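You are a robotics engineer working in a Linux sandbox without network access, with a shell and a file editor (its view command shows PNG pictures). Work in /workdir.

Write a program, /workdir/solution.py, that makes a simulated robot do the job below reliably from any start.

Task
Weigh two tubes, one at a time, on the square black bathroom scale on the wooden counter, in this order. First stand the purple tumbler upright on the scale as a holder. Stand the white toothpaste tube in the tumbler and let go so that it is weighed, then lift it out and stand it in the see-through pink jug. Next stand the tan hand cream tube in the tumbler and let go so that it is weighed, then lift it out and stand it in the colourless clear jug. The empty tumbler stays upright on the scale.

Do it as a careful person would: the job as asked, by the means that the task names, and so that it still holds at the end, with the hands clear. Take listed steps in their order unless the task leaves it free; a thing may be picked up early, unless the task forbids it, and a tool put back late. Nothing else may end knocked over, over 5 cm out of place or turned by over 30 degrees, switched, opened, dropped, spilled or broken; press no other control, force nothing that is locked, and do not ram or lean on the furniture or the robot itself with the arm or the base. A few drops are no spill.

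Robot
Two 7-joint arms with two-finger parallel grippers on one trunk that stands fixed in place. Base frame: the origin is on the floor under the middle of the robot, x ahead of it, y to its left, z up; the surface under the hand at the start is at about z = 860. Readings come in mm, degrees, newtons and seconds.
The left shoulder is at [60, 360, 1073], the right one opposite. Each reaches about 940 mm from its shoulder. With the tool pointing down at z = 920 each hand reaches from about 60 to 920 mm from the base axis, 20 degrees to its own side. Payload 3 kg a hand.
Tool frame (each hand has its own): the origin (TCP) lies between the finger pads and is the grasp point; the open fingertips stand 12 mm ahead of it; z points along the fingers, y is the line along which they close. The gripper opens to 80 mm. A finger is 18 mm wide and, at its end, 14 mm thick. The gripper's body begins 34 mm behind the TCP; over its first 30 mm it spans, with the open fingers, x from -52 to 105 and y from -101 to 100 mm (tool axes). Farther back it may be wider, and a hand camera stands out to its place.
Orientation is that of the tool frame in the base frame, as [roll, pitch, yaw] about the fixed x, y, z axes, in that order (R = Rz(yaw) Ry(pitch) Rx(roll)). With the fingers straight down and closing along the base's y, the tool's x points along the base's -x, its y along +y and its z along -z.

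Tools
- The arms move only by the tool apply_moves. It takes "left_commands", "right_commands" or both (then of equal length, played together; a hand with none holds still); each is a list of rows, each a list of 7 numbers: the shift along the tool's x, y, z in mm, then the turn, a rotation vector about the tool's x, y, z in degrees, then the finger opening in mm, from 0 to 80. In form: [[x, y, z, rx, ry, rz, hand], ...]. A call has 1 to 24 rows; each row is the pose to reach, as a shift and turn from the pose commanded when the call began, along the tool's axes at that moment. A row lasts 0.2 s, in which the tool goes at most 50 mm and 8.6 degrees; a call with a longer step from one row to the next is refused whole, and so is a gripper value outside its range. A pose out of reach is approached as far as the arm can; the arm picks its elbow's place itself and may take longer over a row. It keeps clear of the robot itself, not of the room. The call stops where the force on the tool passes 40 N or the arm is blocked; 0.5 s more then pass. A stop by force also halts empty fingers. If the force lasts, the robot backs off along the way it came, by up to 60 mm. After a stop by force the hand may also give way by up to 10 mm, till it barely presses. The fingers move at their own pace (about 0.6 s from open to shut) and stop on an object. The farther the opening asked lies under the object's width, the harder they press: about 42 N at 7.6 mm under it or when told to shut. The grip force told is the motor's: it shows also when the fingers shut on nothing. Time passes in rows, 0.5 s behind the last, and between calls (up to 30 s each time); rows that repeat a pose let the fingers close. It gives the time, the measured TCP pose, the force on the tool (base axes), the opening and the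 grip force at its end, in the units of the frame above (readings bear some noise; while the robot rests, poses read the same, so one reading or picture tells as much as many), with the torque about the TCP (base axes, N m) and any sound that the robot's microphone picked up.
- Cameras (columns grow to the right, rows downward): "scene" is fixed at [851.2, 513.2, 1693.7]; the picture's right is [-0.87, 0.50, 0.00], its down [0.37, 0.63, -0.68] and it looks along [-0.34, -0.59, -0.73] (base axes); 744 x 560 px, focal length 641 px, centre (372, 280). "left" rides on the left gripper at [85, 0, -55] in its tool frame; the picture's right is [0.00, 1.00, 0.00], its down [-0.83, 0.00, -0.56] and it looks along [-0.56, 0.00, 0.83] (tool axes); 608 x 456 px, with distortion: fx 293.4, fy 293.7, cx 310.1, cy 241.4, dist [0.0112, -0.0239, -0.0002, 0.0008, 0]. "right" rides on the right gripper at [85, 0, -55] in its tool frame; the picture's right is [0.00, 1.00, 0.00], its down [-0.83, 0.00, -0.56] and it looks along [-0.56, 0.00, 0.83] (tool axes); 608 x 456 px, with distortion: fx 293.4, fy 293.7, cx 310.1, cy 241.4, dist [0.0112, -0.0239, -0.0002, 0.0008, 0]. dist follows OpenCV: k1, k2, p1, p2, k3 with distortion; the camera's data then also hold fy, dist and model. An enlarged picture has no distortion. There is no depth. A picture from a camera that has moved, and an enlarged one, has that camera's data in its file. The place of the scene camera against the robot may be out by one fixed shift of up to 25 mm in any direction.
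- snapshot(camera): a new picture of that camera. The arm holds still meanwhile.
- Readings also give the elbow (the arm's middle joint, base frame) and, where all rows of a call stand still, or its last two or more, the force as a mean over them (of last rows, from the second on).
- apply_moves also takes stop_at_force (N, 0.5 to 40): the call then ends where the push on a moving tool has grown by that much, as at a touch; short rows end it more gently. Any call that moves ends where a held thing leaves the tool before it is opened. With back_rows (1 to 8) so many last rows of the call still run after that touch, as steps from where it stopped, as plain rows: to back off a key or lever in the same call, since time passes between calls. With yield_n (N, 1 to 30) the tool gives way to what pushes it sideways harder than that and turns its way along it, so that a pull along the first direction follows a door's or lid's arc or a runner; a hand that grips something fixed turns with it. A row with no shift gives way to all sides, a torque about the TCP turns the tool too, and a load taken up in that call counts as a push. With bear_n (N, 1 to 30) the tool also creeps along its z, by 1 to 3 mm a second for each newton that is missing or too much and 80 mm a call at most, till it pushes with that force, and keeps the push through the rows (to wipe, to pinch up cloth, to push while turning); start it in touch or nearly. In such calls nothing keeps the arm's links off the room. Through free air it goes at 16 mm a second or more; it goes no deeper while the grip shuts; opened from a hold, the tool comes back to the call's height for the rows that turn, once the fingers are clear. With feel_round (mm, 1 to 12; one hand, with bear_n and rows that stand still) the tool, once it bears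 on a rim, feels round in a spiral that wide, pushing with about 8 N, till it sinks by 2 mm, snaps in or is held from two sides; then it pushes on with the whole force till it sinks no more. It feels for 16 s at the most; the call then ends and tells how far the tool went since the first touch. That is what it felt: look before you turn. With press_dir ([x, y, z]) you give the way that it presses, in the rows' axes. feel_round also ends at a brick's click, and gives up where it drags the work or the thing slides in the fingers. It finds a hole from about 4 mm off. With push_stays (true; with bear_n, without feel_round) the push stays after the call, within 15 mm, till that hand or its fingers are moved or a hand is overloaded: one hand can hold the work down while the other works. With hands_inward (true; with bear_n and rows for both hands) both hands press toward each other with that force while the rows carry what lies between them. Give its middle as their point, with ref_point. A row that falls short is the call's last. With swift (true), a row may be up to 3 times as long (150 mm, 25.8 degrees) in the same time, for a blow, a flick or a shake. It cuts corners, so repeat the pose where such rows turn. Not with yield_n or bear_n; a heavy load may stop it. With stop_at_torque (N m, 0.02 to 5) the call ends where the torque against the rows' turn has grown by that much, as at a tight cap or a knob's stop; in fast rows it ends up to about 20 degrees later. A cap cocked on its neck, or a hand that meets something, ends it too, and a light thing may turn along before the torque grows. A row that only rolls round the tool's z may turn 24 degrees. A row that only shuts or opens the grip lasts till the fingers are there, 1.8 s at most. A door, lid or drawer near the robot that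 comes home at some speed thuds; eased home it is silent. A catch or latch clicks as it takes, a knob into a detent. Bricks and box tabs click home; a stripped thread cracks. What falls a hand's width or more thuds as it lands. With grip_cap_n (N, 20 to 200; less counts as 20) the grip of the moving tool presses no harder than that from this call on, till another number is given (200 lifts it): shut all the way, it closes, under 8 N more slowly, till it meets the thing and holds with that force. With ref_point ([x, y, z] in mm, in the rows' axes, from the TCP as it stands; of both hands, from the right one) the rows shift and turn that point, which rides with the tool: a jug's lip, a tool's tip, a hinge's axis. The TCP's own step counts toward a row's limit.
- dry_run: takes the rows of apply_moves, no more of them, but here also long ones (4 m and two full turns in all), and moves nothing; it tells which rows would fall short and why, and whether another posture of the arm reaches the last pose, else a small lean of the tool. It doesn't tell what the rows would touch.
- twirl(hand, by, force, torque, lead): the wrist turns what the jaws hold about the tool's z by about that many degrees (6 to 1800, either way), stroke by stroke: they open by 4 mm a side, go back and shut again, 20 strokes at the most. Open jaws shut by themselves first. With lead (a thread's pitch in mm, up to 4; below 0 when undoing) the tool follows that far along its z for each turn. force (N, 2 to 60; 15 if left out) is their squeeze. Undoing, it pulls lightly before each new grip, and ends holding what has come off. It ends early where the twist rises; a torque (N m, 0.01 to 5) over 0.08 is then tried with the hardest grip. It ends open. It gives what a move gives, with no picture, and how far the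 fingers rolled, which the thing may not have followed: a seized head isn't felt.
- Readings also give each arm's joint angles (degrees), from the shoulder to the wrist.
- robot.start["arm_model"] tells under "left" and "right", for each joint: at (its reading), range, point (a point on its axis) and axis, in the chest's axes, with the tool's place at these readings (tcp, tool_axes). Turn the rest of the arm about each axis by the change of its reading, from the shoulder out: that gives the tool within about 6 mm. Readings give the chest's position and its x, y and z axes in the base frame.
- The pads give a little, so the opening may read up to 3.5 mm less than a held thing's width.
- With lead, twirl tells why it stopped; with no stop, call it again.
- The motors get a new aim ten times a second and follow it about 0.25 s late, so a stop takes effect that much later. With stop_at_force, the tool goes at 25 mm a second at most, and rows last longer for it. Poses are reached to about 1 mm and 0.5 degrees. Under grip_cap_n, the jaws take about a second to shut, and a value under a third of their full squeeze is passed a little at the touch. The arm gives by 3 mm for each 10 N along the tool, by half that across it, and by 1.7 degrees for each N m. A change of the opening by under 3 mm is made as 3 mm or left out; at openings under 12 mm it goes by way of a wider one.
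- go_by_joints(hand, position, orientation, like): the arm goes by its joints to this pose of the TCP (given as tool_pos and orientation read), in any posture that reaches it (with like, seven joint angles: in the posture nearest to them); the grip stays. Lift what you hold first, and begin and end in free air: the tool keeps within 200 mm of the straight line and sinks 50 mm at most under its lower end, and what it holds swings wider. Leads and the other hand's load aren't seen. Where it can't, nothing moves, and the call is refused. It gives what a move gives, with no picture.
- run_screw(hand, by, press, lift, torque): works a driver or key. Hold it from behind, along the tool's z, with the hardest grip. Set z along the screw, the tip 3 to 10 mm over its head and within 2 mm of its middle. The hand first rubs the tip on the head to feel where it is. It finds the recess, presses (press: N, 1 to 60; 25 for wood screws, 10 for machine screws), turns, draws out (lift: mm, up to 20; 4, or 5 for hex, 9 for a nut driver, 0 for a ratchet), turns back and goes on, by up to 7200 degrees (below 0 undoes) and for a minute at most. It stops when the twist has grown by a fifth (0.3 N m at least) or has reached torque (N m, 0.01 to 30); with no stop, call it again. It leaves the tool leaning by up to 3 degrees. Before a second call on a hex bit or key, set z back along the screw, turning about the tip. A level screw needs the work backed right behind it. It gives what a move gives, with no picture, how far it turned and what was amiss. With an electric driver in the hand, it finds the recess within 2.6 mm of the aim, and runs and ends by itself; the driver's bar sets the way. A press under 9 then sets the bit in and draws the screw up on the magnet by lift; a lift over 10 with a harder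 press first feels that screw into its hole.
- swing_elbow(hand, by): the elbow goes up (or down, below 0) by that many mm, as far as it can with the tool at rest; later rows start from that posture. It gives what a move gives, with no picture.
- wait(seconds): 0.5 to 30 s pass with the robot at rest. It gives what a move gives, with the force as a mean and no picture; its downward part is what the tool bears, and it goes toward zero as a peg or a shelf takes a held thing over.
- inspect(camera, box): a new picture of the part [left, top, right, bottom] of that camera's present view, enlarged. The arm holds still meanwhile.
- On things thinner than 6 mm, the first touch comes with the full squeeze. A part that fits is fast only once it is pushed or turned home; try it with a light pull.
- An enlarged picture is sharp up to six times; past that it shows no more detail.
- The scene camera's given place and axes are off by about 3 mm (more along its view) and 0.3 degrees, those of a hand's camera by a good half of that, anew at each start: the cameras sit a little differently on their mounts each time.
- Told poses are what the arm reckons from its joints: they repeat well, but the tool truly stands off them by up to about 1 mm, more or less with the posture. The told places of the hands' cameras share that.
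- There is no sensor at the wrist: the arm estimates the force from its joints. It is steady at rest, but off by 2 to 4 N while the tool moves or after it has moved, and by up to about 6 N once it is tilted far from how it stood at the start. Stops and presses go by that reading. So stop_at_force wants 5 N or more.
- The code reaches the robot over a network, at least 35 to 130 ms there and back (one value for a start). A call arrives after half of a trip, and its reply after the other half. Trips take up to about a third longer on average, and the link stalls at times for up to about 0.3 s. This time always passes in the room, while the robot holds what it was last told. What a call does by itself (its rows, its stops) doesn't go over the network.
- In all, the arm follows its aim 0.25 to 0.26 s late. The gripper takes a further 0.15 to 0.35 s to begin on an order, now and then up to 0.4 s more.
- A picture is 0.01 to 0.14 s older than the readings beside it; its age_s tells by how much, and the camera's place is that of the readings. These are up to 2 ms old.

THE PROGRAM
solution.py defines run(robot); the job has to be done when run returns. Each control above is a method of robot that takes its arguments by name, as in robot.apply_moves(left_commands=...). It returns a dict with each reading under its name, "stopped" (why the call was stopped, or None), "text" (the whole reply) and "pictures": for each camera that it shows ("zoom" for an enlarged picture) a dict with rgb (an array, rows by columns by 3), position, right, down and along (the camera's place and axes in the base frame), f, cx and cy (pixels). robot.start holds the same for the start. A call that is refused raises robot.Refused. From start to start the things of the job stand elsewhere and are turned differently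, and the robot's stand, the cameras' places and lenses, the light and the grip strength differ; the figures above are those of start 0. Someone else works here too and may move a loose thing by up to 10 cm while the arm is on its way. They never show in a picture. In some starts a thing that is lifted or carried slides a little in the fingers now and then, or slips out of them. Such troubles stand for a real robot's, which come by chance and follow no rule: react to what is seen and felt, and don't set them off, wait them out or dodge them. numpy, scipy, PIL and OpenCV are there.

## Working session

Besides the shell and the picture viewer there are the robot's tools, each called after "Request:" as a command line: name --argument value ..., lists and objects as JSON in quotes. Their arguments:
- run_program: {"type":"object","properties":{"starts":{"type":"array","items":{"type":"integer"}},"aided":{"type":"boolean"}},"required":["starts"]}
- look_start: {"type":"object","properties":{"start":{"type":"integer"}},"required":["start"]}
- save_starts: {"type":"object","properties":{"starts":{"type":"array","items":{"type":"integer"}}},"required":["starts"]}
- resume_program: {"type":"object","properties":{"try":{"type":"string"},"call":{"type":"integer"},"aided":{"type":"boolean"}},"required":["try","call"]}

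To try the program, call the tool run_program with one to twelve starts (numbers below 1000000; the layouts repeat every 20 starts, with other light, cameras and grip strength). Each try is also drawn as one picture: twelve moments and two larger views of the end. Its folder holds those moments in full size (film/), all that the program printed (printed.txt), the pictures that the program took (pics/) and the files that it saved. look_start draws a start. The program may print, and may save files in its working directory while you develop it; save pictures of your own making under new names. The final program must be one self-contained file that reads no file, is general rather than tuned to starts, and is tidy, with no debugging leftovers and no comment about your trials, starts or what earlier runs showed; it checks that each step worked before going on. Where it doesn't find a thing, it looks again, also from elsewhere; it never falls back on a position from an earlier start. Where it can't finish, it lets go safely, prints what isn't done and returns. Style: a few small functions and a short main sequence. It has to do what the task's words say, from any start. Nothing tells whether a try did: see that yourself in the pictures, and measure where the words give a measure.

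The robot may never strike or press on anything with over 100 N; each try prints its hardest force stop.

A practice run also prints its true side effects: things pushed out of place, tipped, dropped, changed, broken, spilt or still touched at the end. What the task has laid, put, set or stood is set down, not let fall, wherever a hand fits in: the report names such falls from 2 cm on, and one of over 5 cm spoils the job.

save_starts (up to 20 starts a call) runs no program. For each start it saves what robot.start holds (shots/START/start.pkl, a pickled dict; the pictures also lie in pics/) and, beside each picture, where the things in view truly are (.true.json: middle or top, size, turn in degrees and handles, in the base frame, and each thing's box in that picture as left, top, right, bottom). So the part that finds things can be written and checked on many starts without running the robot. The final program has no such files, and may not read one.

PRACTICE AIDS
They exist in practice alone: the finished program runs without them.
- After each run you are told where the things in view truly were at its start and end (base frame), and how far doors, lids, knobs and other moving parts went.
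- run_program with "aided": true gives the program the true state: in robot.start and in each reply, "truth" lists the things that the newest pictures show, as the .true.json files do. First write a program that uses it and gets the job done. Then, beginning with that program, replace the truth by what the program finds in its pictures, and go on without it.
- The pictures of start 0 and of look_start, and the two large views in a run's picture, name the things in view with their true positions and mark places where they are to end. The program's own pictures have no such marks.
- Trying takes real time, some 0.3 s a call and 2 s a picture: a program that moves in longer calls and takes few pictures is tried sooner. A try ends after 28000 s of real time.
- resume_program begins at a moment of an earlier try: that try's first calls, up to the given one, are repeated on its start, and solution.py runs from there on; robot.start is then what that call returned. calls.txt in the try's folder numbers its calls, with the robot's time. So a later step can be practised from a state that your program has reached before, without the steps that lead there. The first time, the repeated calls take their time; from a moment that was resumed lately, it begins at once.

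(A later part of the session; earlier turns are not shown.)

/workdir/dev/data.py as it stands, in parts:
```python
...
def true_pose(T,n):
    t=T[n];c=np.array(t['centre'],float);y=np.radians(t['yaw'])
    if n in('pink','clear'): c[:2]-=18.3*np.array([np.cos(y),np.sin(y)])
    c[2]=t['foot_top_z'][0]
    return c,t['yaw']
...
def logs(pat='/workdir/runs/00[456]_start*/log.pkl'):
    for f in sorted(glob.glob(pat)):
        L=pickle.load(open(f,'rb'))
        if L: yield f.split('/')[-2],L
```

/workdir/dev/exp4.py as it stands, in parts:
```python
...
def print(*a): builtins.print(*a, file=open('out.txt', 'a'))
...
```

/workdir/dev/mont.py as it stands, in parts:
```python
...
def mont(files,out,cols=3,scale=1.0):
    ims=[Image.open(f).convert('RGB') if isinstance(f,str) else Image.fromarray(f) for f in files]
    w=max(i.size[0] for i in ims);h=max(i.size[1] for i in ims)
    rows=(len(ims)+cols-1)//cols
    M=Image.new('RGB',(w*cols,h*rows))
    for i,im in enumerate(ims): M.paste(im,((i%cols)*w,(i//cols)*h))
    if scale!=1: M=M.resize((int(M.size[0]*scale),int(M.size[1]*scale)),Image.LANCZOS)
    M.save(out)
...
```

```bash
cd /workdir && cat dev/lib0.py dev/exp4.py dev/psee.py dev/t1.py dev/data.py dev/geo.py dev/mont.py
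```

```text
import numpy as np, pickle, cv2
from scipy.spatial.transform import Rotation as Rot

def frame(yaw, lean=0.0):
    return Rot.from_euler('ZY', [yaw, -lean], degrees=True).as_matrix() @ np.diag([-1., 1., -1.])

class Arm:
    def __init__(s, robot, side, state):
        s.robot, s.side, s.state = robot, side, state
        s.grip = 80
    def get(s, k): return s.state['last'][s.side + '_' + k]
    @property
    def pos(s): return np.array(s.get('tool_pos'), float)
    @property
    def R(s): return Rot.from_euler('xyz', s.get('orientation'), degrees=True).as_matrix()
    def send(s, rows, **kw):
        r = s.robot.apply_moves(**{s.side + '_commands': [[float(v) for v in row] for row in rows]}, **kw)
        s.state['last'] = r
        return r
    def move(s, pos, R=None, step=35., turn=7., **kw):
        pos = np.array(pos, float); R = s.R if R is None else R
        for _ in range(6):
            d = s.R.T @ (pos - s.pos); w = Rot.from_matrix(s.R.T @ R).as_rotvec(degrees=True)
            n = max(1, int(np.ceil(max(np.linalg.norm(d) / step, np.linalg.norm(w) / turn))))
            m = min(n, 24)
            r = s.send([[*(d * (i + 1) / n), *(w * (i + 1) / n), s.grip] for i in range(m)], **kw)
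            if r['stopped'] or m == n: break
        return r
    def jaws(s, o, **kw):
        s.grip = o
        return s.send([[0, 0, 0, 0, 0, 0, o]] * 2, **kw)

def project(p, X):
    d = np.asarray(X, float) - p['position']
    x, y, z = d @ p['right'], d @ p['down'], d @ p['along']
    x, y = x / z, y / z
    if p.get('dist') is not None:
        k1, k2, p1, p2, k3 = p['dist']; r2 = x * x + y * y
        g = 1 + r2 * (k1 + r2 * (k2 + r2 * k3))
        x, y = x * g + 2 * p1 * x * y + p2 * (r2 + 2 * x * x), y * g + p1 * (r2 + 2 * y * y) + 2 * p2 * x * y
    return np.stack([p['cx'] + p['f'] * x, p['cy'] + p.get('fy', p['f']) * y], -1)

SH = {'left': np.array([60., 360.]), 'right': np.array([60., -360.])}
import builtins
def print(*a): builtins.print(*a, file=open('out.txt', 'a'))
def run(robot):
    log = []
    try: job(robot, log)
    finally: pickle.dump(log, open('log.pkl', 'wb'))
def job(robot, log):
    st = {'last': robot.start}
    L, Rr = Arm(robot, 'left', st), Arm(robot, 'right', st)
    T = {}
    def upd(r):
        for t in r['truth']:
            n = t['name']
            if n == 'water mug': n = 'pink' if t['size'][1] > 115 else 'clear'
            T[n] = t
    def snap(cam, tag):
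        r = robot.snapshot(camera=cam); upd(r)
        log.append(dict(tag=tag, cam=cam, pic=r['pictures'][cam], truth=dict(T), read={k: v for k, v in st['last'].items() if k not in ('pictures', 'truth')}))
    def show(tag, a, *names):
        r = st['last']; upd(r)
        print(tag, r['time'], a.pos, 'op', a.get('opening'), (r['stopped'] or '')[:110], [l for l in r['text'].split('\n') if 'sound' in l or 'hear' in l or 'short' in l] or '',
              *[f"{n[:4]} {np.array(T[n]['centre']).astype(int)} y{T[n].get('yaw')} t{T[n].get('tilt')}" for n in names])
    upd(robot.start)
    def head(a, xy): d = np.array(xy[:2]) - SH[a.side]; return np.degrees(np.arctan2(d[1], d[0]))
    def setdown(a, xy, z, R, name):
        a.move([*xy, z + 115], R); show('over', a, name); snap(a.side, 'over ' + name)
        if a.get('opening') < 1: raise SystemExit
        a.move([*xy, z + 12], R, step=12, stop_at_force=12); show('near', a, name)
        a.move([*xy, z - 6], R, step=1.5, stop_at_force=5); show('touch', a, name)
        a.jaws(80 if name == 'tumbler' else 30)
        a.move(a.pos + [0, 0, 60]); snap(a.side, 'up ' + name); show('up', a, name, 'tumbler')
    L.move([490, 200, 1200], frame(0)); Rr.move([490, -120, 1200], frame(0))
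    snap('left', 'survey'); snap('right', 'survey'); snap('scene', 'survey')
    show('survey', L, 'tumbler', 'toothpaste tube', 'hand cream tube', 'pink', 'clear')
    pan = np.array(T['bathroom scale pan']['top'])
    spot = pan[:2] + [-60, 88]
    L.move([400, 400, 1250])
    c = np.array(T['tumbler']['centre']); p = np.array(T['toothpaste tube']['centre']) - c
    yaw = np.degrees(np.arctan2(p[1], p[0])) - 180
    yaw = (yaw + 180) % 360 - 180
    R = frame(yaw, -15)
    try:
        Rr.move([*c[:2], 1080], R); snap('right', 'above tumbler'); show('above', Rr, 'tumbler'); c = np.array(T['tumbler']['centre'])
        Rr.move([*c[:2], 1080], R)
        for z in range(1070, 975, -10):
            Rr.move([*c[:2], z], R); show('down', Rr, 'tumbler')
        if np.linalg.norm(np.array(T['tumbler']['centre']) - c) > 5: return
        Rr.move([*c[:2], 955], R, step=20); show('at', Rr, 'tumbler')
        Rr.jaws(0, grip_cap_n=20); show('shut', Rr, 'tumbler')
        Rr.move([*c[:2], 1120], R, step=20); show('lift', Rr, 'tumbler')
        setdown(Rr, spot, 979, R, 'tumbler')
        for a, name, H, jug in [(Rr, 'toothpaste tube', 150, 'pink'), (L, 'hand cream tube', 125, 'clear')]:
            lean = 25; d = 6
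            t = T[name]; c = np.array(t['centre']); h = head(a, c)
            yaw = (t['yaw'] - h + 90) % 180 - 90 + h
            R = frame(yaw, lean)
            a.move([*a.pos[:2], 1150]); a.jaws(40)
            a.move([*c[:2], 1100], R); snap(a.side, 'above ' + name); show('above', a, name)
            t = T[name]; c = np.array(t['centre']); yaw = (t['yaw'] - h + 90) % 180 - 90 + h; R = frame(yaw, lean)
            a.move([*c[:2], 860 + H + 45], R); snap(a.side, 'close ' + name)
            a.move([*c[:2], 860 + H - d], R, step=20); show('at', a, name)
            a.jaws(0, grip_cap_n=200); show('shut', a, name)
            a.move([*c[:2], 1020 + H - d], R, step=20); snap(a.side, 'held ' + name); show('lift', a, name)
            if a.get('opening') < 1: raise SystemExit
            c = np.array(T['tumbler']['centre']); R = frame(head(a, c), lean)
            setdown(a, c[:2], 888 + H - d, R, name)
            st['last'] = robot.wait(seconds=2)
            a.move([*c[:2], 888 + H - d], R, step=20)
            a.jaws(0, grip_cap_n=200); show('shut', a, name)
            a.move([*c[:2], 888 + H - d + 115], R, step=15); show('lift', a, name, 'tumbler')
            if a.get('opening') < 1: raise SystemExit
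            j = T[jug]; y = np.radians(j['yaw']); c = np.array(j['centre'][:2]) - 19 * np.array([np.cos(y), np.sin(y)])
            setdown(a, c, 864 + H - d, frame(head(a, c), lean), name); show('jug', a, jug)
            a.move([*a.pos[:2], 1150]); a.move([400, SH[a.side][1], 1250], frame(0, 0))
    except SystemExit:
        print('LOST')
        for a in (L, Rr):
            a.move([*a.pos[:2], 1200]); a.jaws(80); a.move([490, 200 if a is L else -120, 1200], frame(0))
        snap('left', 'lost'); snap('right', 'lost'); snap('scene', 'lost')
        show('lost', L, 'tumbler', 'toothpaste tube', 'hand cream tube', 'pink', 'clear')
from data import *
import time
exec(open('/workdir/src/a_head.py').read()+open('/workdir/src/b_see.py').read())
def mk():
    return {'tumbler':Thing('tumbler',[(0,23,23),(8,26,26),(104,30,30)],'purple'),
    'toothpaste tube':Thing('tp',[(0,17.5,17.5),(18,17.5,17.5),(20,18.5,18.5),(150,27,.7)],'white','teal'),
    'hand cream tube':Thing('hc',[(0,17,17),(18,17,17),(20,19,19),(125,27,.7)],'tan','brown'),
    'pink':Thing('pink',[(0,47,47),(114,63.5,63.5)],'pink'),
    'clear':Thing('clear',[(0,39,39),(113,53.5,53.5)],'clear'),
    'bathroom scale':Thing('scale',[(0,150,150),(24,150,150)],'black',squareness=20)}
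TH=mk()
def fingers(view,read,side):
    tool=Pose(np.array(read[side+'_tool_pos']),Rot.from_euler('xyz',read[side+'_orientation'],degrees=True).as_matrix())
    o=read[side+'_opening']/2
    for s in(1,-1):
        view.hide(tool.carry(np.vstack([grid([-10,10],[s*o,s*(o+14)],[11,-9]),grid([-12,12],[s*(o+5),s*(o+26)],[-38])])))
def mkview(pic,read,side):
    v=View(pic);fingers(v,read,side);return v
def surveys():
    for name,L in logs('/workdir/runs/00[45]_start*/log.pkl'):
        es=[e for e in L if e['tag']=='survey' and e['cam']!='scene']
        if es: yield name,[mkview(e['pic'],e['read'],e['cam']) for e in es],es[-1]['truth']
def yawof(p): return np.degrees(np.arctan2(p.axes[1,0],p.axes[0,0]))
def standing(xy,yaws,z=860):
    g=grid(np.arange(len(xy)),yaws)
    return Pose(np.column_stack([xy[g[:,0].astype(int)],np.full(len(g),z)]),turn('Z',g[:,1]))
from psee import *
xy=grid(np.arange(400,900,8.),np.arange(-250,450,8.))
for name,V,T in surveys():
    out=[];t0=time.time()
    for n,th in TH.items():
        if n=='bathroom scale': G=standing(grid(np.arange(500,800,8.),np.arange(-480,-150,8.)),[0.])
        else: G=standing(xy,np.arange(0,180,30.) if th.cap else [0.])
        p,q=search(th,G,V)
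        c,y=true_pose(T,n)
        far=np.linalg.norm(G.place[:,:2]-c[:2],axis=1)>30
        p2,q2=search(th,Pose(G.place[far],G.axes[far]),V,tries=3) if 0 else (p,0)
        out.append(f"{n[:4]} {p.place[0]-c[0]:4.1f} {p.place[1]-c[1]:4.1f}"+(f" {(yawof(p)-y+90)%180-90:3.0f}" if th.cap else '')+f" q{q:.2f}")
    print(name[4:],' | '.join(out),f'{time.time()-t0:.0f}s',flush=True)
import sys,glob,json,pickle,numpy as np
sys.path.insert(0,'/workdir/dev')
from geo import *
def named(things):
    T={}
    for t in things:
        n=t['name']
        if n=='water mug': n='pink' if t['size'][1]>115 else 'clear'
        T[n]=t
    return T
HT={'tumbler':104,'toothpaste tube':150,'hand cream tube':125,'pink':114,'clear':113,'bathroom scale':24}
def true_pose(T,n):
    t=T[n];c=np.array(t['centre'],float);y=np.radians(t['yaw'])
    if n in('pink','clear'): c[:2]-=18.3*np.array([np.cos(y),np.sin(y)])
    c[2]=t['foot_top_z'][0]
    return c,t['yaw']
def starts(rng=range(20)):
    for s in rng:
        st=pickle.load(open(f'/workdir/shots/{s}/start.pkl','rb'))
        T={}
        for c in('scene','left','right'): T.update(named(json.load(open(f'/workdir/shots/{s}/pics/000_{c}.true.json'))['things']))
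        yield s,st,T
def logs(pat='/workdir/runs/00[456]_start*/log.pkl'):
    for f in sorted(glob.glob(pat)):
        L=pickle.load(open(f,'rb'))
        if L: yield f.split('/')[-2],L
import sys; sys.path.insert(0,'/workdir/dev')
from lib0 import *
from mont import mont
def ring(p,R,z,a,b,n=48):
    t=np.linspace(0,2*np.pi,n+1)
    return p+np.stack([a*np.cos(t),b*np.sin(t),np.full_like(t,z)],-1)@R.T
def draw(pic,polys,col=(0,255,0),S=1,im=None):
    if im is None: im=cv2.resize(pic['rgb'],None,fx=S,fy=S,interpolation=cv2.INTER_CUBIC)
    for P in polys:
        uv=(project(pic,P)*S-0.5)
        cv2.polylines(im,[np.round(uv*16).astype(np.int32)],False,col,1,cv2.LINE_AA,4)
    return im
def Rz(y): return Rot.from_euler('z',y,degrees=True).as_matrix()
if __name__=='__main__':
    log=pickle.load(open('runs/002_start0/log.pkl','rb'))
    ims=[]
    def tube(H): return [(0,16,16),(18,16,16),(18,19,19)]+[(18+t*(H-18),19+8*t,19-18.3*t) for t in (.25,.5,.75,1)]
    S={'toothpaste tube':([541,99,860],109,tube(150)),'hand cream tube':([512,193,860],163,tube(125)),
       'clear':([697,183,860],0,[(0,40,40),(113,52.5,52.5)]),'tumbler':([481,-139,860],0,[(0,25,25),(104,30,30),(104,27,27)]),'pink':([700,-91,860],0,[(0,48,48),(114,62.5,62.5)])}
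    for tag,p,z,_ in log[:5]:
        c,y,sec=S[tag]
        ims.append(draw(z,[ring(np.array(c),Rz(y),*s) for s in sec]))
    mont(ims,'view/a.png',3)
import sys
from PIL import Image
def mont(files,out,cols=3,scale=1.0):
    ims=[Image.open(f).convert('RGB') if isinstance(f,str) else Image.fromarray(f) for f in files]
    w=max(i.size[0] for i in ims);h=max(i.size[1] for i in ims)
    rows=(len(ims)+cols-1)//cols
    M=Image.new('RGB',(w*cols,h*rows))
    for i,im in enumerate(ims): M.paste(im,((i%cols)*w,(i//cols)*h))
    if scale!=1: M=M.resize((int(M.size[0]*scale),int(M.size[1]*scale)),Image.LANCZOS)
    M.save(out)
if __name__=='__main__':
    mont(sys.argv[4:],sys.argv[1],int(sys.argv[2]),float(sys.argv[3]))
```

View /workdir/start0/pics/000_scene.png

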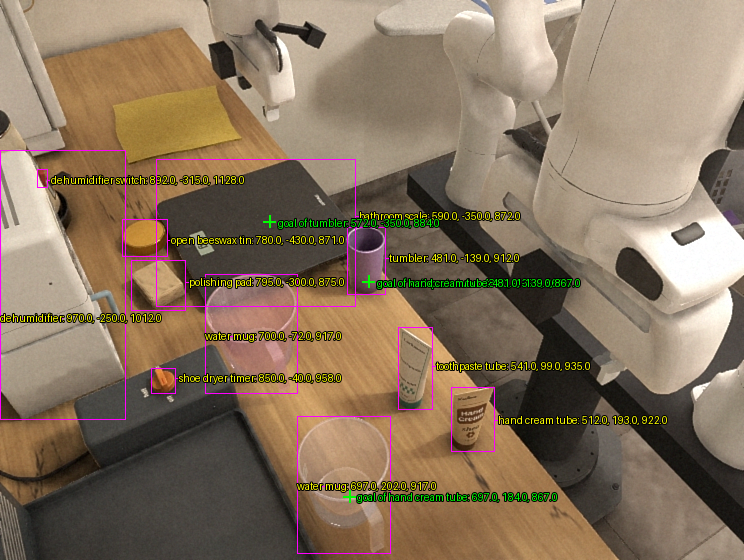

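```bash
cd /workdir/dev && python -c "
from data import *
ims=[]
for n,L in logs('/workdir/runs/005_start1[014]/log.pkl'):
    for e in L:
        if e['tag']=='survey' and e['cam']!='scene': ims.append(e['pic']['rgb'])
mont(ims,'../view/a.png',2,1.0)
"; cat ../shots/0/pics/000_scene.true.json | python -c "
import json,sys
for t in json.load(sys.stdin)['things']: print(t)"
```

```text
{'name': 'tumbler', 'centre': [481.0, -139.0, 912.0], 'size': [62.0, 60.0, 104.0], 'yaw': 87.0, 'tilt': 0, 'foot_top_z': [860.0, 964.0], 'box': [347, 227, 385, 294]}
{'name': 'bathroom scale pan', 'top': [572.0, -350.0, 884.0], 'size': [276.0, 220.0], 'yaw': 90.0}
{'name': 'toothpaste tube', 'centre': [541.0, 99.0, 935.0], 'size': [54.0, 38.0, 150.0], 'yaw': 109.0, 'tilt': 0, 'foot_top_z': [860.0, 1010.0], 'box': [398, 327, 432, 409]}
{'name': 'water mug', 'centre': [700.0, -72.0, 917.0], 'size': [164.0, 125.0, 114.0], 'yaw': 90.0, 'tilt': 0, 'foot_top_z': [860.0, 974.0], 'handles': [[700.0, 4.0, 924.0]], 'box': [205, 274, 297, 393]}
{'name': 'hand cream tube', 'centre': [512.0, 193.0, 922.0], 'size': [54.0, 38.0, 125.0], 'yaw': 163.0, 'tilt': 0, 'foot_top_z': [860.0, 985.0], 'box': [451, 387, 494, 451]}
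{'name': 'water mug', 'centre': [697.0, 202.0, 917.0], 'size': [144.0, 105.0, 113.0], 'yaw': 89.0, 'tilt': 0, 'foot_top_z': [860.0, 973.0], 'handles': [[698.0, 268.0, 923.0]], 'box': [297, 416, 390, 553]}
{'name': 'dehumidifier switch', 'centre': [892.0, -315.0, 1128.0], 'handles': [[887.0, -315.0, 1133.0]], 'moves': 'turns', 'axis': [0.0, 1.0, 0.0], 'pivot': [894.0, -315.0, 1128.0], 'now': -0.0, 'shut_open': [0.0, 24.0], 'box': [37, 169, 47, 187]}
{'name': 'bathroom scale', 'centre': [590.0, -350.0, 872.0], 'size': [300.0, 300.0, 24.0], 'yaw': 90.0, 'tilt': 0, 'foot_top_z': [860.0, 884.0], 'box': [156, 159, 355, 306]}
{'name': 'polishing pad', 'centre': [795.0, -300.0, 875.0], 'corners': [[761.0, -267.0, 878.0], [774.0, -342.0, 881.0], [829.0, -333.0, 882.0], [816.0, -258.0, 878.0]], 'top_z': 890.0, 'box': [131, 260, 185, 310]}
{'name': 'label printer print button', 'centre': [600.0, 388.0, 901.0], 'handles': [[600.0, 388.0, 904.0]], 'moves': 'slides', 'axis': [0.0, 0.0, -1.0], 'now': -0.0, 'shut_open': [0.0, 2.0]}
{'name': 'label printer switch', 'centre': [600.0, 435.0, 903.0], 'handles': [[605.0, 435.0, 908.0]], 'moves': 'turns', 'axis': [0.0, 1.0, 0.0], 'pivot': [600.0, 435.0, 901.0], 'now': 0.0, 'shut_open': [0.0, 24.0]}
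{'name': 'open beeswax tin', 'centre': [780.0, -430.0, 871.0], 'size': [76.0, 76.0, 22.0], 'yaw': -90.0, 'tilt': 0, 'foot_top_z': [860.0, 882.0], 'box': [122, 219, 167, 256]}
{'name': 'label printer tape lid', 'centre': [676.0, 410.0, 905.0], 'handles': [[652.0, 410.0, 906.0]], 'moves': 'turns', 'axis': [0.0, 1.0, 0.0], 'pivot': [702.0, 410.0, 902.0], 'now': -0.0, 'shut_open': [0.0, 100.0]}
{'name': 'dehumidifier', 'centre': [970.0, -250.0, 1012.0], 'size': [200.0, 150.0, 305.0], 'yaw': -90.0, 'tilt': 0, 'foot_top_z': [860.0, 1165.0], 'box': [0, 150, 125, 419]}
{'name': 'shoe dryer timer', 'centre': [850.0, -40.0, 958.0], 'handles': [[850.0, -40.0, 964.0]], 'moves': 'turns', 'axis': [0.0, 0.0, -1.0], 'pivot': [850.0, -40.0, 950.0], 'now': 0.0, 'shut_open': [0.0, 180.0], 'box': [151, 368, 175, 393]}
{'name': 'label printer', 'centre': [640.0, 410.0, 880.0], 'size': [100.0, 130.0, 40.0], 'yaw': -90.0, 'tilt': 0, 'foot_top_z': [860.0, 900.0]}
```

View /workdir/view/a.png

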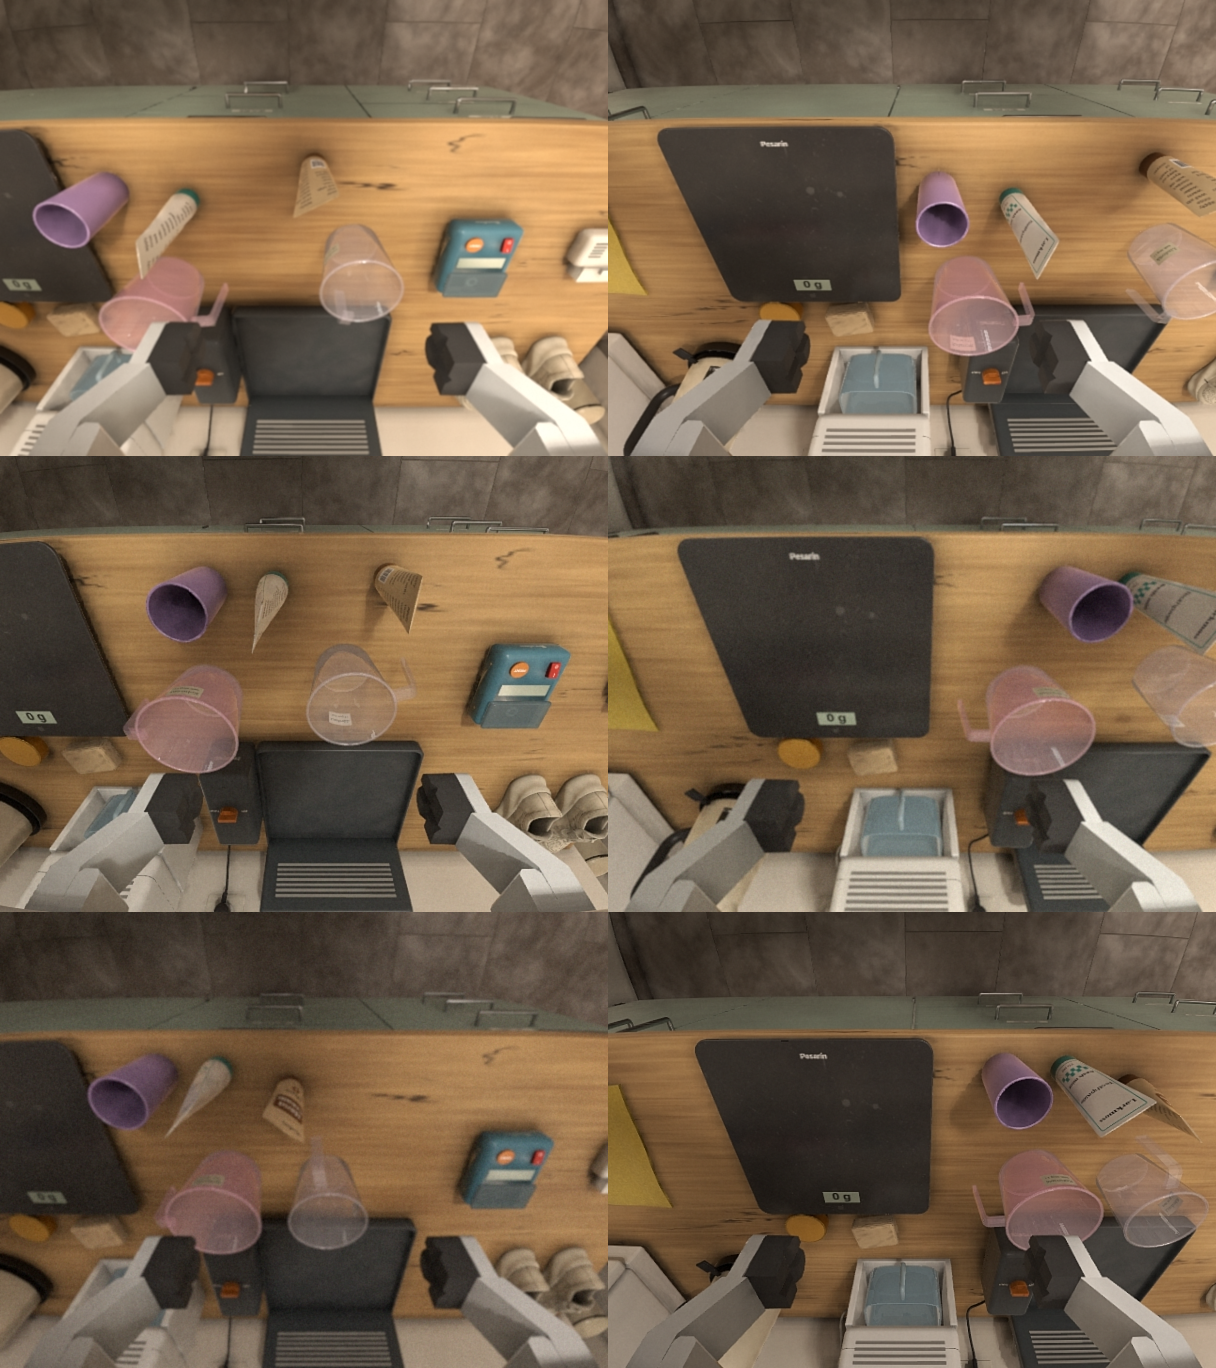

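```bash
cd /workdir && grep -h "^down\|^above" runs/006_start*/out.txt | cut -c1-110 | awk '{k=$0; sub(/.*tumb/,"",k); if(k!=p) print; p=k}' | head -30; grep -rh "short\|in reach" runs/002_start0/printed.txt runs/003_start0/printed.txt | cut -c1-400 | sort | uniq | head -8; ls runs/005_start10 runs/005_start10/pics | head -30; head -5 runs/005_start10/calls.txt | cut -c1-200
```

```text
above 8.6 [ 580.8  -92.2 1080.5] op 80.0   tumb [581 -92 912] y-128.0 t0
above 42.3 [ 596.6   17.9 1100.1] op 39.6   toot [597  17 935] y-11.0 t0
above 92.7 [ 545.5  204.5 1099.8] op 40.0   hand [545 204 922] y119.0 t0
above 7.7 [ 597.8  -38.5 1080.3] op 80.1   tumb [598 -39 912] y12.0 t0
above 40.8 [ 521.6   80.1 1099.4] op 40.0   toot [520  80 935] y-123.0 t0
above 89.3 [ 583.5  213.8 1101.1] op 40.0   hand [583 214 922] y-116.0 t0
above 9.0 [ 595.1  -91.  1079.7] op 80.0   tumb [595 -91 912] y50.0 t0
down 13.2 [ 595.1  -91.4 1040.2] op 80.0   tumb [603 -93 912] y50.0 t0
down 14.0 [ 594.7  -90.5 1030. ] op 80.0   tumb [ 686 -114  912] y49.0 t0
down 14.8 [ 595.1  -91.2 1020.4] op 80.0   tumb [ 685 -113  912] y49.0 t0
above 10.3 [ 574.8  -65.8 1079.8] op 80.0   tumb [575 -66 912] y-120.0 t0
above 44.0 [ 601.8   58.9 1101.5] op 40.2   toot [601  59 935] y-115.0 t0
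above 92.2 [ 598.6  151.9 1100.8] op 40.0   hand [598 152 922] y63.0 t0
above 11.9 [ 517.1  -20.4 1079.7] op 79.9   tumb [516 -20 912] y87.0 t0
above 48.5 [ 597.3  -64.  1111.1] op 39.6  ['right hand out of reach, approached as far as the arm can: row 16
every row is in reach
left hand would fall short: row 2, 3 (row 2: joint 7 at its end (1 is at the shoulder); short by 0.0 mm and 6.0 degrees; another posture of the arm reaches the last pose)
{'stopped': None, 'text': 'every row is in reach', 'every row is in reach': '', 'truth': [{'name': 'tumbler', 'centre': [481.0, -139.0, 912.0], 'size': [62.0, 60.0, 104.0], 'yaw': 87.0, 'tilt': 0, 'foot_top_z': [860.0, 964.0]}, {'name': 'bathroom scale pan', 'top': [572.0, -350.0, 884.0], 'size': [276.0, 220.0], 'yaw': 90.0}, {'name': 'toothpaste tube', 'centre': [541.0, 99.0, 935.0], 'size': [54.
{'stopped': None, 'text': 'left hand would fall short: row 1 (row 1: the arm is stretched; short by 327.0 mm and 0.0 degrees; no clear posture reaches the last pose from here)', 'left hand would fall short': 'row 1 (row 1: the arm is stretched; short by 327.0 mm and 0.0 degrees; no clear posture reaches the last pose from here)', 'truth': [{'name': 'tumbler', 'centre': [481.0, -139.0, 912.0], 'siz
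runs/005_start10:
calls.txt
film
film.png
log.pkl
out.txt
pics
printed.txt
solution.py

runs/005_start10/pics:
000_left.json
000_left.png
000_right.json
000_right.png
000_scene.json
000_scene.png
003_left.json
003_left.png
004_right.json
004_right.png
005_scene.json
005_scene.png
009_right.json
009_right.png
016_right.json
016_right.png
023_right.json
023_right.png
028_right.json
1 1.4 s apply_moves
2 2.9 s apply_moves
3 3.0 s snapshot
4 3.0 s snapshot
5 3.1 s snapshot
```

```bash
cd /workdir && mkdir -p old && mv src/* old/ && cat > src/a_head.py <<'EOF'
"""Weigh two tubes in a tumbler on the bathroom scale and stand each in its jug.

Lengths are in mm, angles in degrees, poses are 4 x 4 matrices or stacks of
them. A thing is found by matching its outline and colours to the hand cameras'
pictures. It is looked at again before it is gripped and after it is let go.
"""
import cv2
import numpy as np
from numpy.linalg import inv, norm
from scipy.spatial.transform import Rotation

COUNTER = 860.0
SCALE_HALF_SIDE, SCALE_HEIGHT = 150.0, 24.0
VESSEL_FLOOR = 4.0
X, Y, Z = np.eye(3)
RANDOM = np.random.default_rng(0)

# Bounds on (brightness, red over blue, magenta), in logarithms against the wood.
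COLOURS = {
    "black": ((-2.0, -0.65, 0.03), (-0.3, -0.33, 0.22)),
    "purple": ((-2.0, -0.9, 0.36), (0.8, -0.35, 1.2)),
    "pink": ((-0.6, -0.6, 0.23), (0.9, -0.1, 0.45)),
    "clear": ((-0.6, -0.65, 0.11), (0.9, -0.15, 0.24)),
    "white": ((-0.5, -0.65, 0.0), (1.2, -0.22, 0.17)),
    "teal": ((-2.0, -2.0, -2.0), (0.5, -0.35, -0.1)),
    "tan": ((-0.8, -0.3, -0.02), (0.7, 0.25, 0.12)),
    "brown": ((-2.0, 0.0, 0.0), (-0.45, 0.7, 0.25)),
}


class Setback(Exception):
    """A step did not work out."""


# ---------------------------------------------------------------- geometry

def grid(*ranges):
    return np.stack(np.meshgrid(*ranges, indexing="ij"), -1).reshape(-1, len(ranges)).astype(float)


def unit(vectors):
    return vectors / (norm(vectors, axis=-1, keepdims=True) + 1e-9)


def shift(offsets):
    poses = np.tile(np.eye(4), np.shape(offsets)[:-1] + (1, 1))
    poses[..., :3, 3] = offsets
    return poses


def turn(axis, degrees=1):
    vectors = np.multiply.outer(degrees, axis)
    poses = shift(0 * vectors)
    poses[..., :3, :3] = Rotation.from_rotvec(vectors, degrees=True).as_matrix()
    return poses


def chain(*stacks):
    """Every product of one pose from each stack."""
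    poses = np.eye(4)[None]
    for stack in stacks:
        poses = (poses[:, None] @ stack.reshape(-1, 4, 4)).reshape(-1, 4, 4)
    return poses


def place(poses):
    return poses[..., :3, 3]


def carry(poses, points):
    return points @ poses[..., :3, :3].swapaxes(-1, -2) + poses[..., None, :3, 3]


def about(point, motions):
    return shift(point) @ motions @ shift(-point)


def tilt(pose):
    return np.degrees(np.arccos(np.clip(pose[2, 2], -1, 1)))


def apart(poses, other):
    """The distance and the angle between poses."""
    cosine = ((poses[..., :3, :3] * other[..., :3, :3]).sum((-1, -2)) - 1) / 2
    return norm(place(poses) - place(other), axis=-1), np.degrees(np.arccos(np.clip(cosine, -1, 1)))


EOF
cat > src/b_see.py <<'EOF'
# ---------------------------------------------------------------- seeing

class Thing:
    """A solid of elliptic sections (height, half width, half depth); a tube has a cap colour."""

    def __init__(self, name, sections, colour, cap=None):
        self.name, self.colour, self.cap = name, colour, cap
        self.sections = np.array(sections, float)
        self.height, self.radius = self.sections[-1, :2]
        self.pose = None
        self.skin, self.normals, _ = map(np.array, zip(*map(self.ring, np.linspace(0.03, 0.97, 16) * self.height)))
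        ends = [(0, -Z), (self.height, Z)] + [(self.sections[1, 0], -Z)] * bool(cap)
        self.rims = np.concatenate([[*self.ring(level), np.tile(side, (40, 1))] for level, side in ends], 1)[:, ::2]
        self.mouth = self.ring(self.height)[0]
        self.hull = np.vstack([self.rims[0], self.mouth, *self.skin[1:-1:2, ::2]])

    def size(self, level):
        return np.array([np.interp(level, self.sections[:, 0], self.sections[:, k]) for k in (1, 2)])

    def ring(self, level):
        """Points, outward normals and tangents round the section at this height."""
        angles = np.linspace(0, 2 * np.pi, 40, endpoint=False)
        circle = np.column_stack([np.cos(angles), np.sin(angles)])
        below, here, above = (np.column_stack([circle * self.size(z), [z] * 40]) for z in level + np.arange(-1, 2))
        tangents = unit(np.roll(here, -1, 0) - np.roll(here, 1, 0))
        return here, unit(np.cross(tangents, above - below)), tangents

    def outline(self, eyes):
        """Outline points seen from each eye, their outward directions, and which of them exist."""
        facing = np.tensordot(eyes, self.normals, (1, 2)) > (self.skin * self.normals).sum(-1)
        flips = np.concatenate([facing & ~np.roll(facing, way, 2) for way in (1, -1)], 1)
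        level, side = np.arange(flips.shape[1]) % len(self.skin), flips.argmax(2)
        rim, normals, tangents, ends = self.rims
        sight = eyes[:, None] - rim
        rim_shows = ((sight * normals).sum(-1) > 0) != ((sight * ends).sum(-1) > 0)
        outward = unit(np.cross(tangents, sight))
        outward *= np.sign((outward * (normals + ends)).sum(-1, keepdims=True))
        return (np.concatenate([self.skin[level, side], np.broadcast_to(rim, sight.shape)], 1),
                np.concatenate([self.normals[level, side], outward], 1),
                np.concatenate([flips.any(2), rim_shows], 1))

    def points(self):
        return carry(self.pose, self.hull)

    def lying(self):
        """The pose in which it lies on its side, its middle over the origin."""
        level, _, depth = self.sections[-1] - self.sections[-2]
        pose = turn(X, 90 - np.degrees(np.arctan2(depth, level))) @ shift(-Z * self.height / 2)
        return shift(-Z * carry(pose, self.hull)[:, 2].min()) @ pose


class View:
    """One picture, undistorted and split into colour layers."""

    def __init__(self, picture, fingers):
        self.camera = np.vstack([[picture[k] for k in ("right", "down", "along")], np.zeros(3)])
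        self.camera = np.column_stack([self.camera, [0, 0, 0, 1]]) @ shift(-np.array(picture["position"]))
        self.focal = np.array([picture["f"], picture["fy"]])
        self.centre = np.array([picture["cx"], picture["cy"]]) - 0.5
        lens = np.array([[self.focal[0], 0, self.centre[0]], [0, self.focal[1], self.centre[1]], Z])
        rgb = cv2.undistort(np.float32(picture["rgb"]), lens, np.array(picture["dist"]))
        mix = np.float32([[1 / 3, 1, 1], [1 / 3, 0, -2], [1 / 3, -1, 1]])
        colour = np.log(cv2.GaussianBlur(rgb, (0, 0), 0.7) + 14) @ mix
        wood = (abs(colour[..., 1] - 0.85) < 0.35) & (abs(colour[..., 2] + 0.15) < 0.15) & (colour[..., 0] > 4)
        self.colour = colour - np.float32(np.median(colour[wood], 0) if wood.sum() > 500 else (4.8, 0.65, -0.14))
        self.fingers, self.layers = fingers, {}
        self.cover([])

    def layer(self, name, blur):
        """The weighted colours ("edges") or the likeness to a named colour, blurred."""
        if (name, blur) not in self.layers:
            if name == "edges":
                image = self.colour * np.float32([0.35, 1, 1])
            else:
                low, high = np.float32(COLOURS[name])
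                beyond = np.maximum(np.maximum(low - self.colour, self.colour - high), 0)
                image = np.exp(-((beyond / np.float32([0.2, 0.06, 0.04])) ** 2).sum(-1))
            self.layers[name, blur] = cv2.GaussianBlur(image, (0, 0), blur) if blur else image
        return self.layers[name, blur]

    def pixels(self, seen):
        return np.float32(seen[..., :2] / np.maximum(seen[..., 2:], 1) * self.focal + self.centre)

    def read(self, image, seen):
        return cv2.remap(image, self.pixels(seen), None, cv2.INTER_LINEAR)

    def shows(self, seen):
        return (seen[..., 2] > 20) & (self.read(self.depth, seen) > seen[..., 2])

    def cover(self, things):
        """Note what the fingers and these things hide; a vessel leaves its mouth open."""
        self.depth = np.full(self.colour.shape[:2], 1e4, np.float32)
        solids = [[t.points()] + [carry(t.pose, t.mouth * (0.92, 0.92, 1))] * (not t.cap) for t in things]
        for solid in solids + [[finger] for finger in self.fingers]:
            seen = [carry(self.camera, points) for points in solid]
            mask = np.zeros(self.depth.shape, np.uint8)
            for points, value in zip(seen, (1, 0)):
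                cv2.fillConvexPoly(mask, cv2.convexHull(np.int32(self.pixels(points).clip(-2e3, 2e3))), value)
            near = seen[0][:, 2].min()
            if near > 20:
                self.depth[(cv2.dilate(mask, np.ones((3, 3), np.uint8)) > 0) & (self.depth > near)] = near


def match(thing, poses, view, reach):
    """For each pose, the evidence for it in a view, and the share of the outline that shows."""
    poses = np.float32(view.camera @ poses)
    eyes = -(place(poses)[:, None] @ poses[:, :3, :3])[:, 0]
    pixel = np.median(norm(eyes, axis=1)) / view.focal[0]
    reach = max(reach, 1.3 * pixel)
    blur = int(min(0.5 * reach / pixel, 6))
    points, outward, exists = thing.outline(eyes)
    inside, outside = (carry(poses, np.float32(points + way * reach * outward)) for way in (-1, 1))
    edges = view.layer("edges", blur)
    contrast = norm(view.read(edges, inside) - view.read(edges, outside), axis=-1)
    own = np.max([view.read(view.layer(c, blur), inside) for c in (thing.colour, thing.cap) if c], 0)
    shown = exists & view.shows(inside) & view.shows(outside)
    count = exists.sum(1) + 1
    evidence = (shown * (contrast / (contrast + 0.1) * (0.3 + 0.7 * own) - 0.3)).sum(1) / count
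    for colour, levels in ((thing.colour, slice(3, None, 3)), (thing.cap, slice(0, 2))):
        if colour:
            points, normals = (v[levels, ::4].reshape(-1, 3) for v in (thing.skin, thing.normals))
            seen = carry(poses, np.float32(points))
            weight = np.maximum((unit(eyes[:, None] - points) * normals).sum(-1) - 0.15, 0) * view.shows(seen)
            likeness = view.read(view.layer(colour, blur), seen)
            evidence += 0.25 * (weight * (likeness - 0.6)).sum(1) / (weight.sum(1) + 0.03 * len(points))
    return evidence, shown.sum(1) / count


def evidence(thing, poses, views, reach):
    batches = np.array_split(poses, len(poses) // 2000 + 1)
    return np.concatenate([sum(match(thing, batch, view, reach)[0] for view in views) for batch in batches])


def refine(thing, pose, views, free):
    """Improve a pose by ever smaller shifts and turns: level ones, or any if free."""
    spin = 4 if thing.cap or tilt(pose) > 30 else 0
    spread = np.array([1, 1, 1, 1.2, 1.2, spin] if free else [1.5, 1.5, 0, 0, 0, spin])
    for reach in (4, 3, 2, 1.5, 1, 1, 1) if not free else (4, 4, 3, 3, 2, 2, 1.5, 1.5, 1, 1, 1, 1):
        steps = RANDOM.normal(size=(150, 6)) * spread * reach * np.linspace(0, 1, 150)[:, None]
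        middle = place(pose @ shift(Z * thing.height / 2))
        poses = shift(steps[:, :3]) @ about(middle, turn(steps[:, 3:])) @ pose
        pose = poses[evidence(thing, poses, views, reach).argmax()]
    return pose


def search(thing, guesses, views, free=False, tries=6):
    """The best pose near any of the guesses, and its quality: near 0 for a chance match."""
    scores, found = evidence(thing, guesses, views, 5), []
    while len(found) < tries and np.isfinite(scores.max()):
        best = guesses[scores.argmax()]
        distance, angle = apart(guesses, best)
        scores[(distance < 20) & (angle < 40)] = -np.inf
        found.append(refine(thing, best, views, free))
    total, shown = np.sum([match(thing, np.array(found), view, 1.5) for view in views], 0)
    best = total.argmax()
    return found[best], total[best] / max(shown[best], 0.3 * len(views))


def find_scale(views):
    """The pose of the square that is black inside its edges and not outside, and how well it fits."""
    edges = carry(turn(Z, [0, 90, 180, 270]), grid([SCALE_HALF_SIDE], np.linspace(-120, 120, 9), [0]))
    squares = chain(shift(grid(range(450, 850, 8), range(-550, 550, 8), [COUNTER + SCALE_HEIGHT])),
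                    turn(Z, range(-45, 45, 5)))
    scores = np.zeros(len(squares))
    for view in views:
        for part in np.array_split(np.arange(len(squares)), 10):
            inside, outside = (carry(view.camera @ squares[part], edges.reshape(-1, 3) * k) for k in (0.94, 1.08))
            black = view.layer("black", 2)
            gain = view.read(black, inside) - view.read(black, outside)
            scores[part] += (gain * view.shows(inside) * view.shows(outside)).mean(1)
    return squares[scores.argmax()], scores.max()


EOF
cat > dev/psee.py <<'EOF'
from data import *
import time
exec(open('/workdir/src/a_head.py').read()+open('/workdir/src/b_see.py').read())
def mk():
    return {'tumbler':Thing('tumbler',[(0,23,23),(8,26,26),(104,30,30)],'purple'),
    'toothpaste tube':Thing('tp',[(0,17.5,17.5),(18,17.5,17.5),(20,18.5,18.5),(150,27,.7)],'white','teal'),
    'hand cream tube':Thing('hc',[(0,17,17),(18,17,17),(20,19,19),(125,27,.7)],'tan','brown'),
    'pink':Thing('pink',[(0,47,47),(114,63.5,63.5)],'pink'),
    'clear':Thing('clear',[(0,39,39),(113,53.5,53.5)],'clear')}
TH=mk()
def toolof(read,side):
    T=shift(np.array(read[side+'_tool_pos']));T[:3,:3]=Rot.from_euler('xyz',read[side+'_orientation'],degrees=True).as_matrix();return T
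def mkview(pic,read,side):
    tool=toolof(read,side);o=read[side+'_opening']/2
    return View(pic,[carry(tool,np.vstack([grid([-10,10],[s*o,s*(o+14)],[11,-9]),grid([-12,12],[s*(o+5),s*(o+26)],[-38])])) for s in (1,-1)])
def surveys():
    for name,L in logs('/workdir/runs/00[45]_start*/log.pkl'):
        es=[e for e in L if e['tag']=='survey' and e['cam']!='scene']
        if es: yield name,[mkview(e['pic'],e['read'],e['cam']) for e in es],es[-1]['truth']
def yawof(p): return np.degrees(np.arctan2(p[1,0],p[0,0]))
EOF
cat > dev/t1.py <<'EOF'
from psee import *
xy=grid(np.arange(400,900,8.),np.arange(-250,450,8.),[860])
for name,V,T in surveys():
    out=[];t0=time.time()
    p,q=find_scale(V);c,y=true_pose(T,'bathroom scale');out.append(f"sc {p[0,3]-c[0]:.0f} {p[1,3]-c[1]:.0f} {yawof(p):.0f} q{q:.2f}")
    done=[]
    for n in ['tumbler','toothpaste tube','pink','clear','hand cream tube']:
        th=TH[n]
        for v in V: v.cover(done)
        p,q=search(th,chain(shift(xy),turn(Z,np.arange(0,180,30.) if th.cap else 0)),V)
        th.pose=p;done.append(th)
        c,y=true_pose(T,n)
        out.append(f"{n[:4]} {p[0,3]-c[0]:4.1f} {p[1,3]-c[1]:4.1f}"+(f" {(yawof(p)-y+90)%180-90:3.0f}" if th.cap else '')+f" q{q:.2f}")
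    print(name[4:],'|'.join(out),f'{time.time()-t0:.0f}s',flush=True)
EOF
cd dev && python t1.py
```

```text
start3 sc -6 4 0 q1.38|tumb -2.8  0.8 q0.48|toot -1.2  0.9   0 q0.52|pink -2.8  0.5 q0.40|clea  2.6  2.9 q0.31|hand -1.8  1.7  -7 q0.36 9s
start4 sc 0 6 0 q1.10|tumb -2.4 -2.0 q0.50|toot -2.9 -1.7  -5 q0.44|pink  0.1 -0.8 q0.41|clea -1.2 -3.5 q0.36|hand  0.0 -3.0   4 q0.32 9s
start5 sc -8 8 0 q1.10|tumb -2.6  2.4 q0.53|toot -1.9  1.6  -6 q0.47|pink -1.0  0.2 q0.40|clea  0.5 -1.2 q0.37|hand -1.8 -0.4   1 q0.36 9s
start6 sc 0 -2 0 q1.27|tumb  1.6 -1.7 q0.51|toot  1.6 -1.2  -0 q0.57|pink  4.7  0.1 q0.39|clea  1.9 -2.6 q0.38|hand  1.3 -0.5  -7 q0.38 9s
start1 sc 0 -2 0 q1.26|tumb  0.9 -2.0 q0.55|toot  1.8 -1.0   1 q0.65|pink  0.9 -1.8 q0.44|clea  2.6 -1.3 q0.40|hand  1.7 -0.6  -0 q0.46 9s
start10 sc 2 6 0 q1.24|tumb -0.6  0.4 q0.52|toot  0.7  0.7  -0 q0.59|pink  0.5  0.8 q0.43|clea  2.2  0.7 q0.37|hand  0.6  1.1  -1 q0.45 9s
start11 sc 4 4 0 q1.26|tumb  0.6  1.8 q0.48|toot  1.1  1.2  -3 q0.41|pink -0.0  2.2 q0.34|clea  0.8  1.1 q0.36|hand -32.8 -174.6  13 q0.18 9s
start12 sc 4 -2 0 q1.19|tumb -0.6 -1.5 q0.54|toot -0.3 -1.5  -2 q0.58|pink -1.1 -0.2 q0.36|clea -0.3 -2.0 q0.38|hand -0.1 -2.3  -1 q0.45 9s
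start13 sc 0 4 0 q1.31|tumb -2.3  1.8 q0.49|toot -0.8  0.8   1 q0.47|pink  4.4  1.7 q0.42|clea  4.2  3.9 q0.33|hand  1.6  2.9   3 q0.40 9s
start14 sc -6 -4 0 q1.44|tumb -1.0 -1.2 q0.48|toot -0.1 -0.8   2 q0.52|pink -0.3 -1.5 q0.36|clea  1.1 -1.3 q0.36|hand -1.0 -0.7  -0 q0.39 9s
start16 sc 0 -2 0 q1.08|tumb -0.8 -0.6 q0.50|toot -0.7  0.2   2 q0.56|pink  1.3 -0.6 q0.35|clea -0.4  0.1 q0.29|hand -0.5  2.1  -3 q0.26 9s
start19 sc 4 4 0 q1.28|tumb  1.8  0.6 q0.36|toot  0.6  1.1  -4 q0.39|pink  1.8  1.3 q0.39|clea  2.9 -0.3 q0.31|hand  1.8  0.7   1 q0.37 9s
start2 sc -6 -2 0 q1.31|tumb -1.6 -0.4 q0.53|toot -0.6  0.1  -3 q0.50|pink -0.5 -0.3 q0.40|clea  2.2  0.2 q0.32|hand -0.2 -0.8  -1 q0.44 9s
start7 sc 2 0 0 q1.18|tumb  0.8 -1.2 q0.53|toot  0.4 -0.3  -2 q0.56|pink -0.0 -0.4 q0.43|clea  1.3 -1.5 q0.34|hand -0.3  0.3  -1 q0.34 9s
start8 sc -6 -2 0 q1.29|tumb -0.5 -0.7 q0.53|toot  0.5  0.1   2 q0.61|pink  0.9 -0.8 q0.42|clea  0.3 -0.1 q0.36|hand  0.0  1.2   3 q0.41 9s
start9 sc -6 -2 0 q1.34|tumb -0.2  0.0 q0.47|toot  0.5  0.5   1 q0.62|pink -0.5 -0.8 q0.42|clea  1.2 -1.0 q0.38|hand  0.5 -0.3   2 q0.39 9s
```

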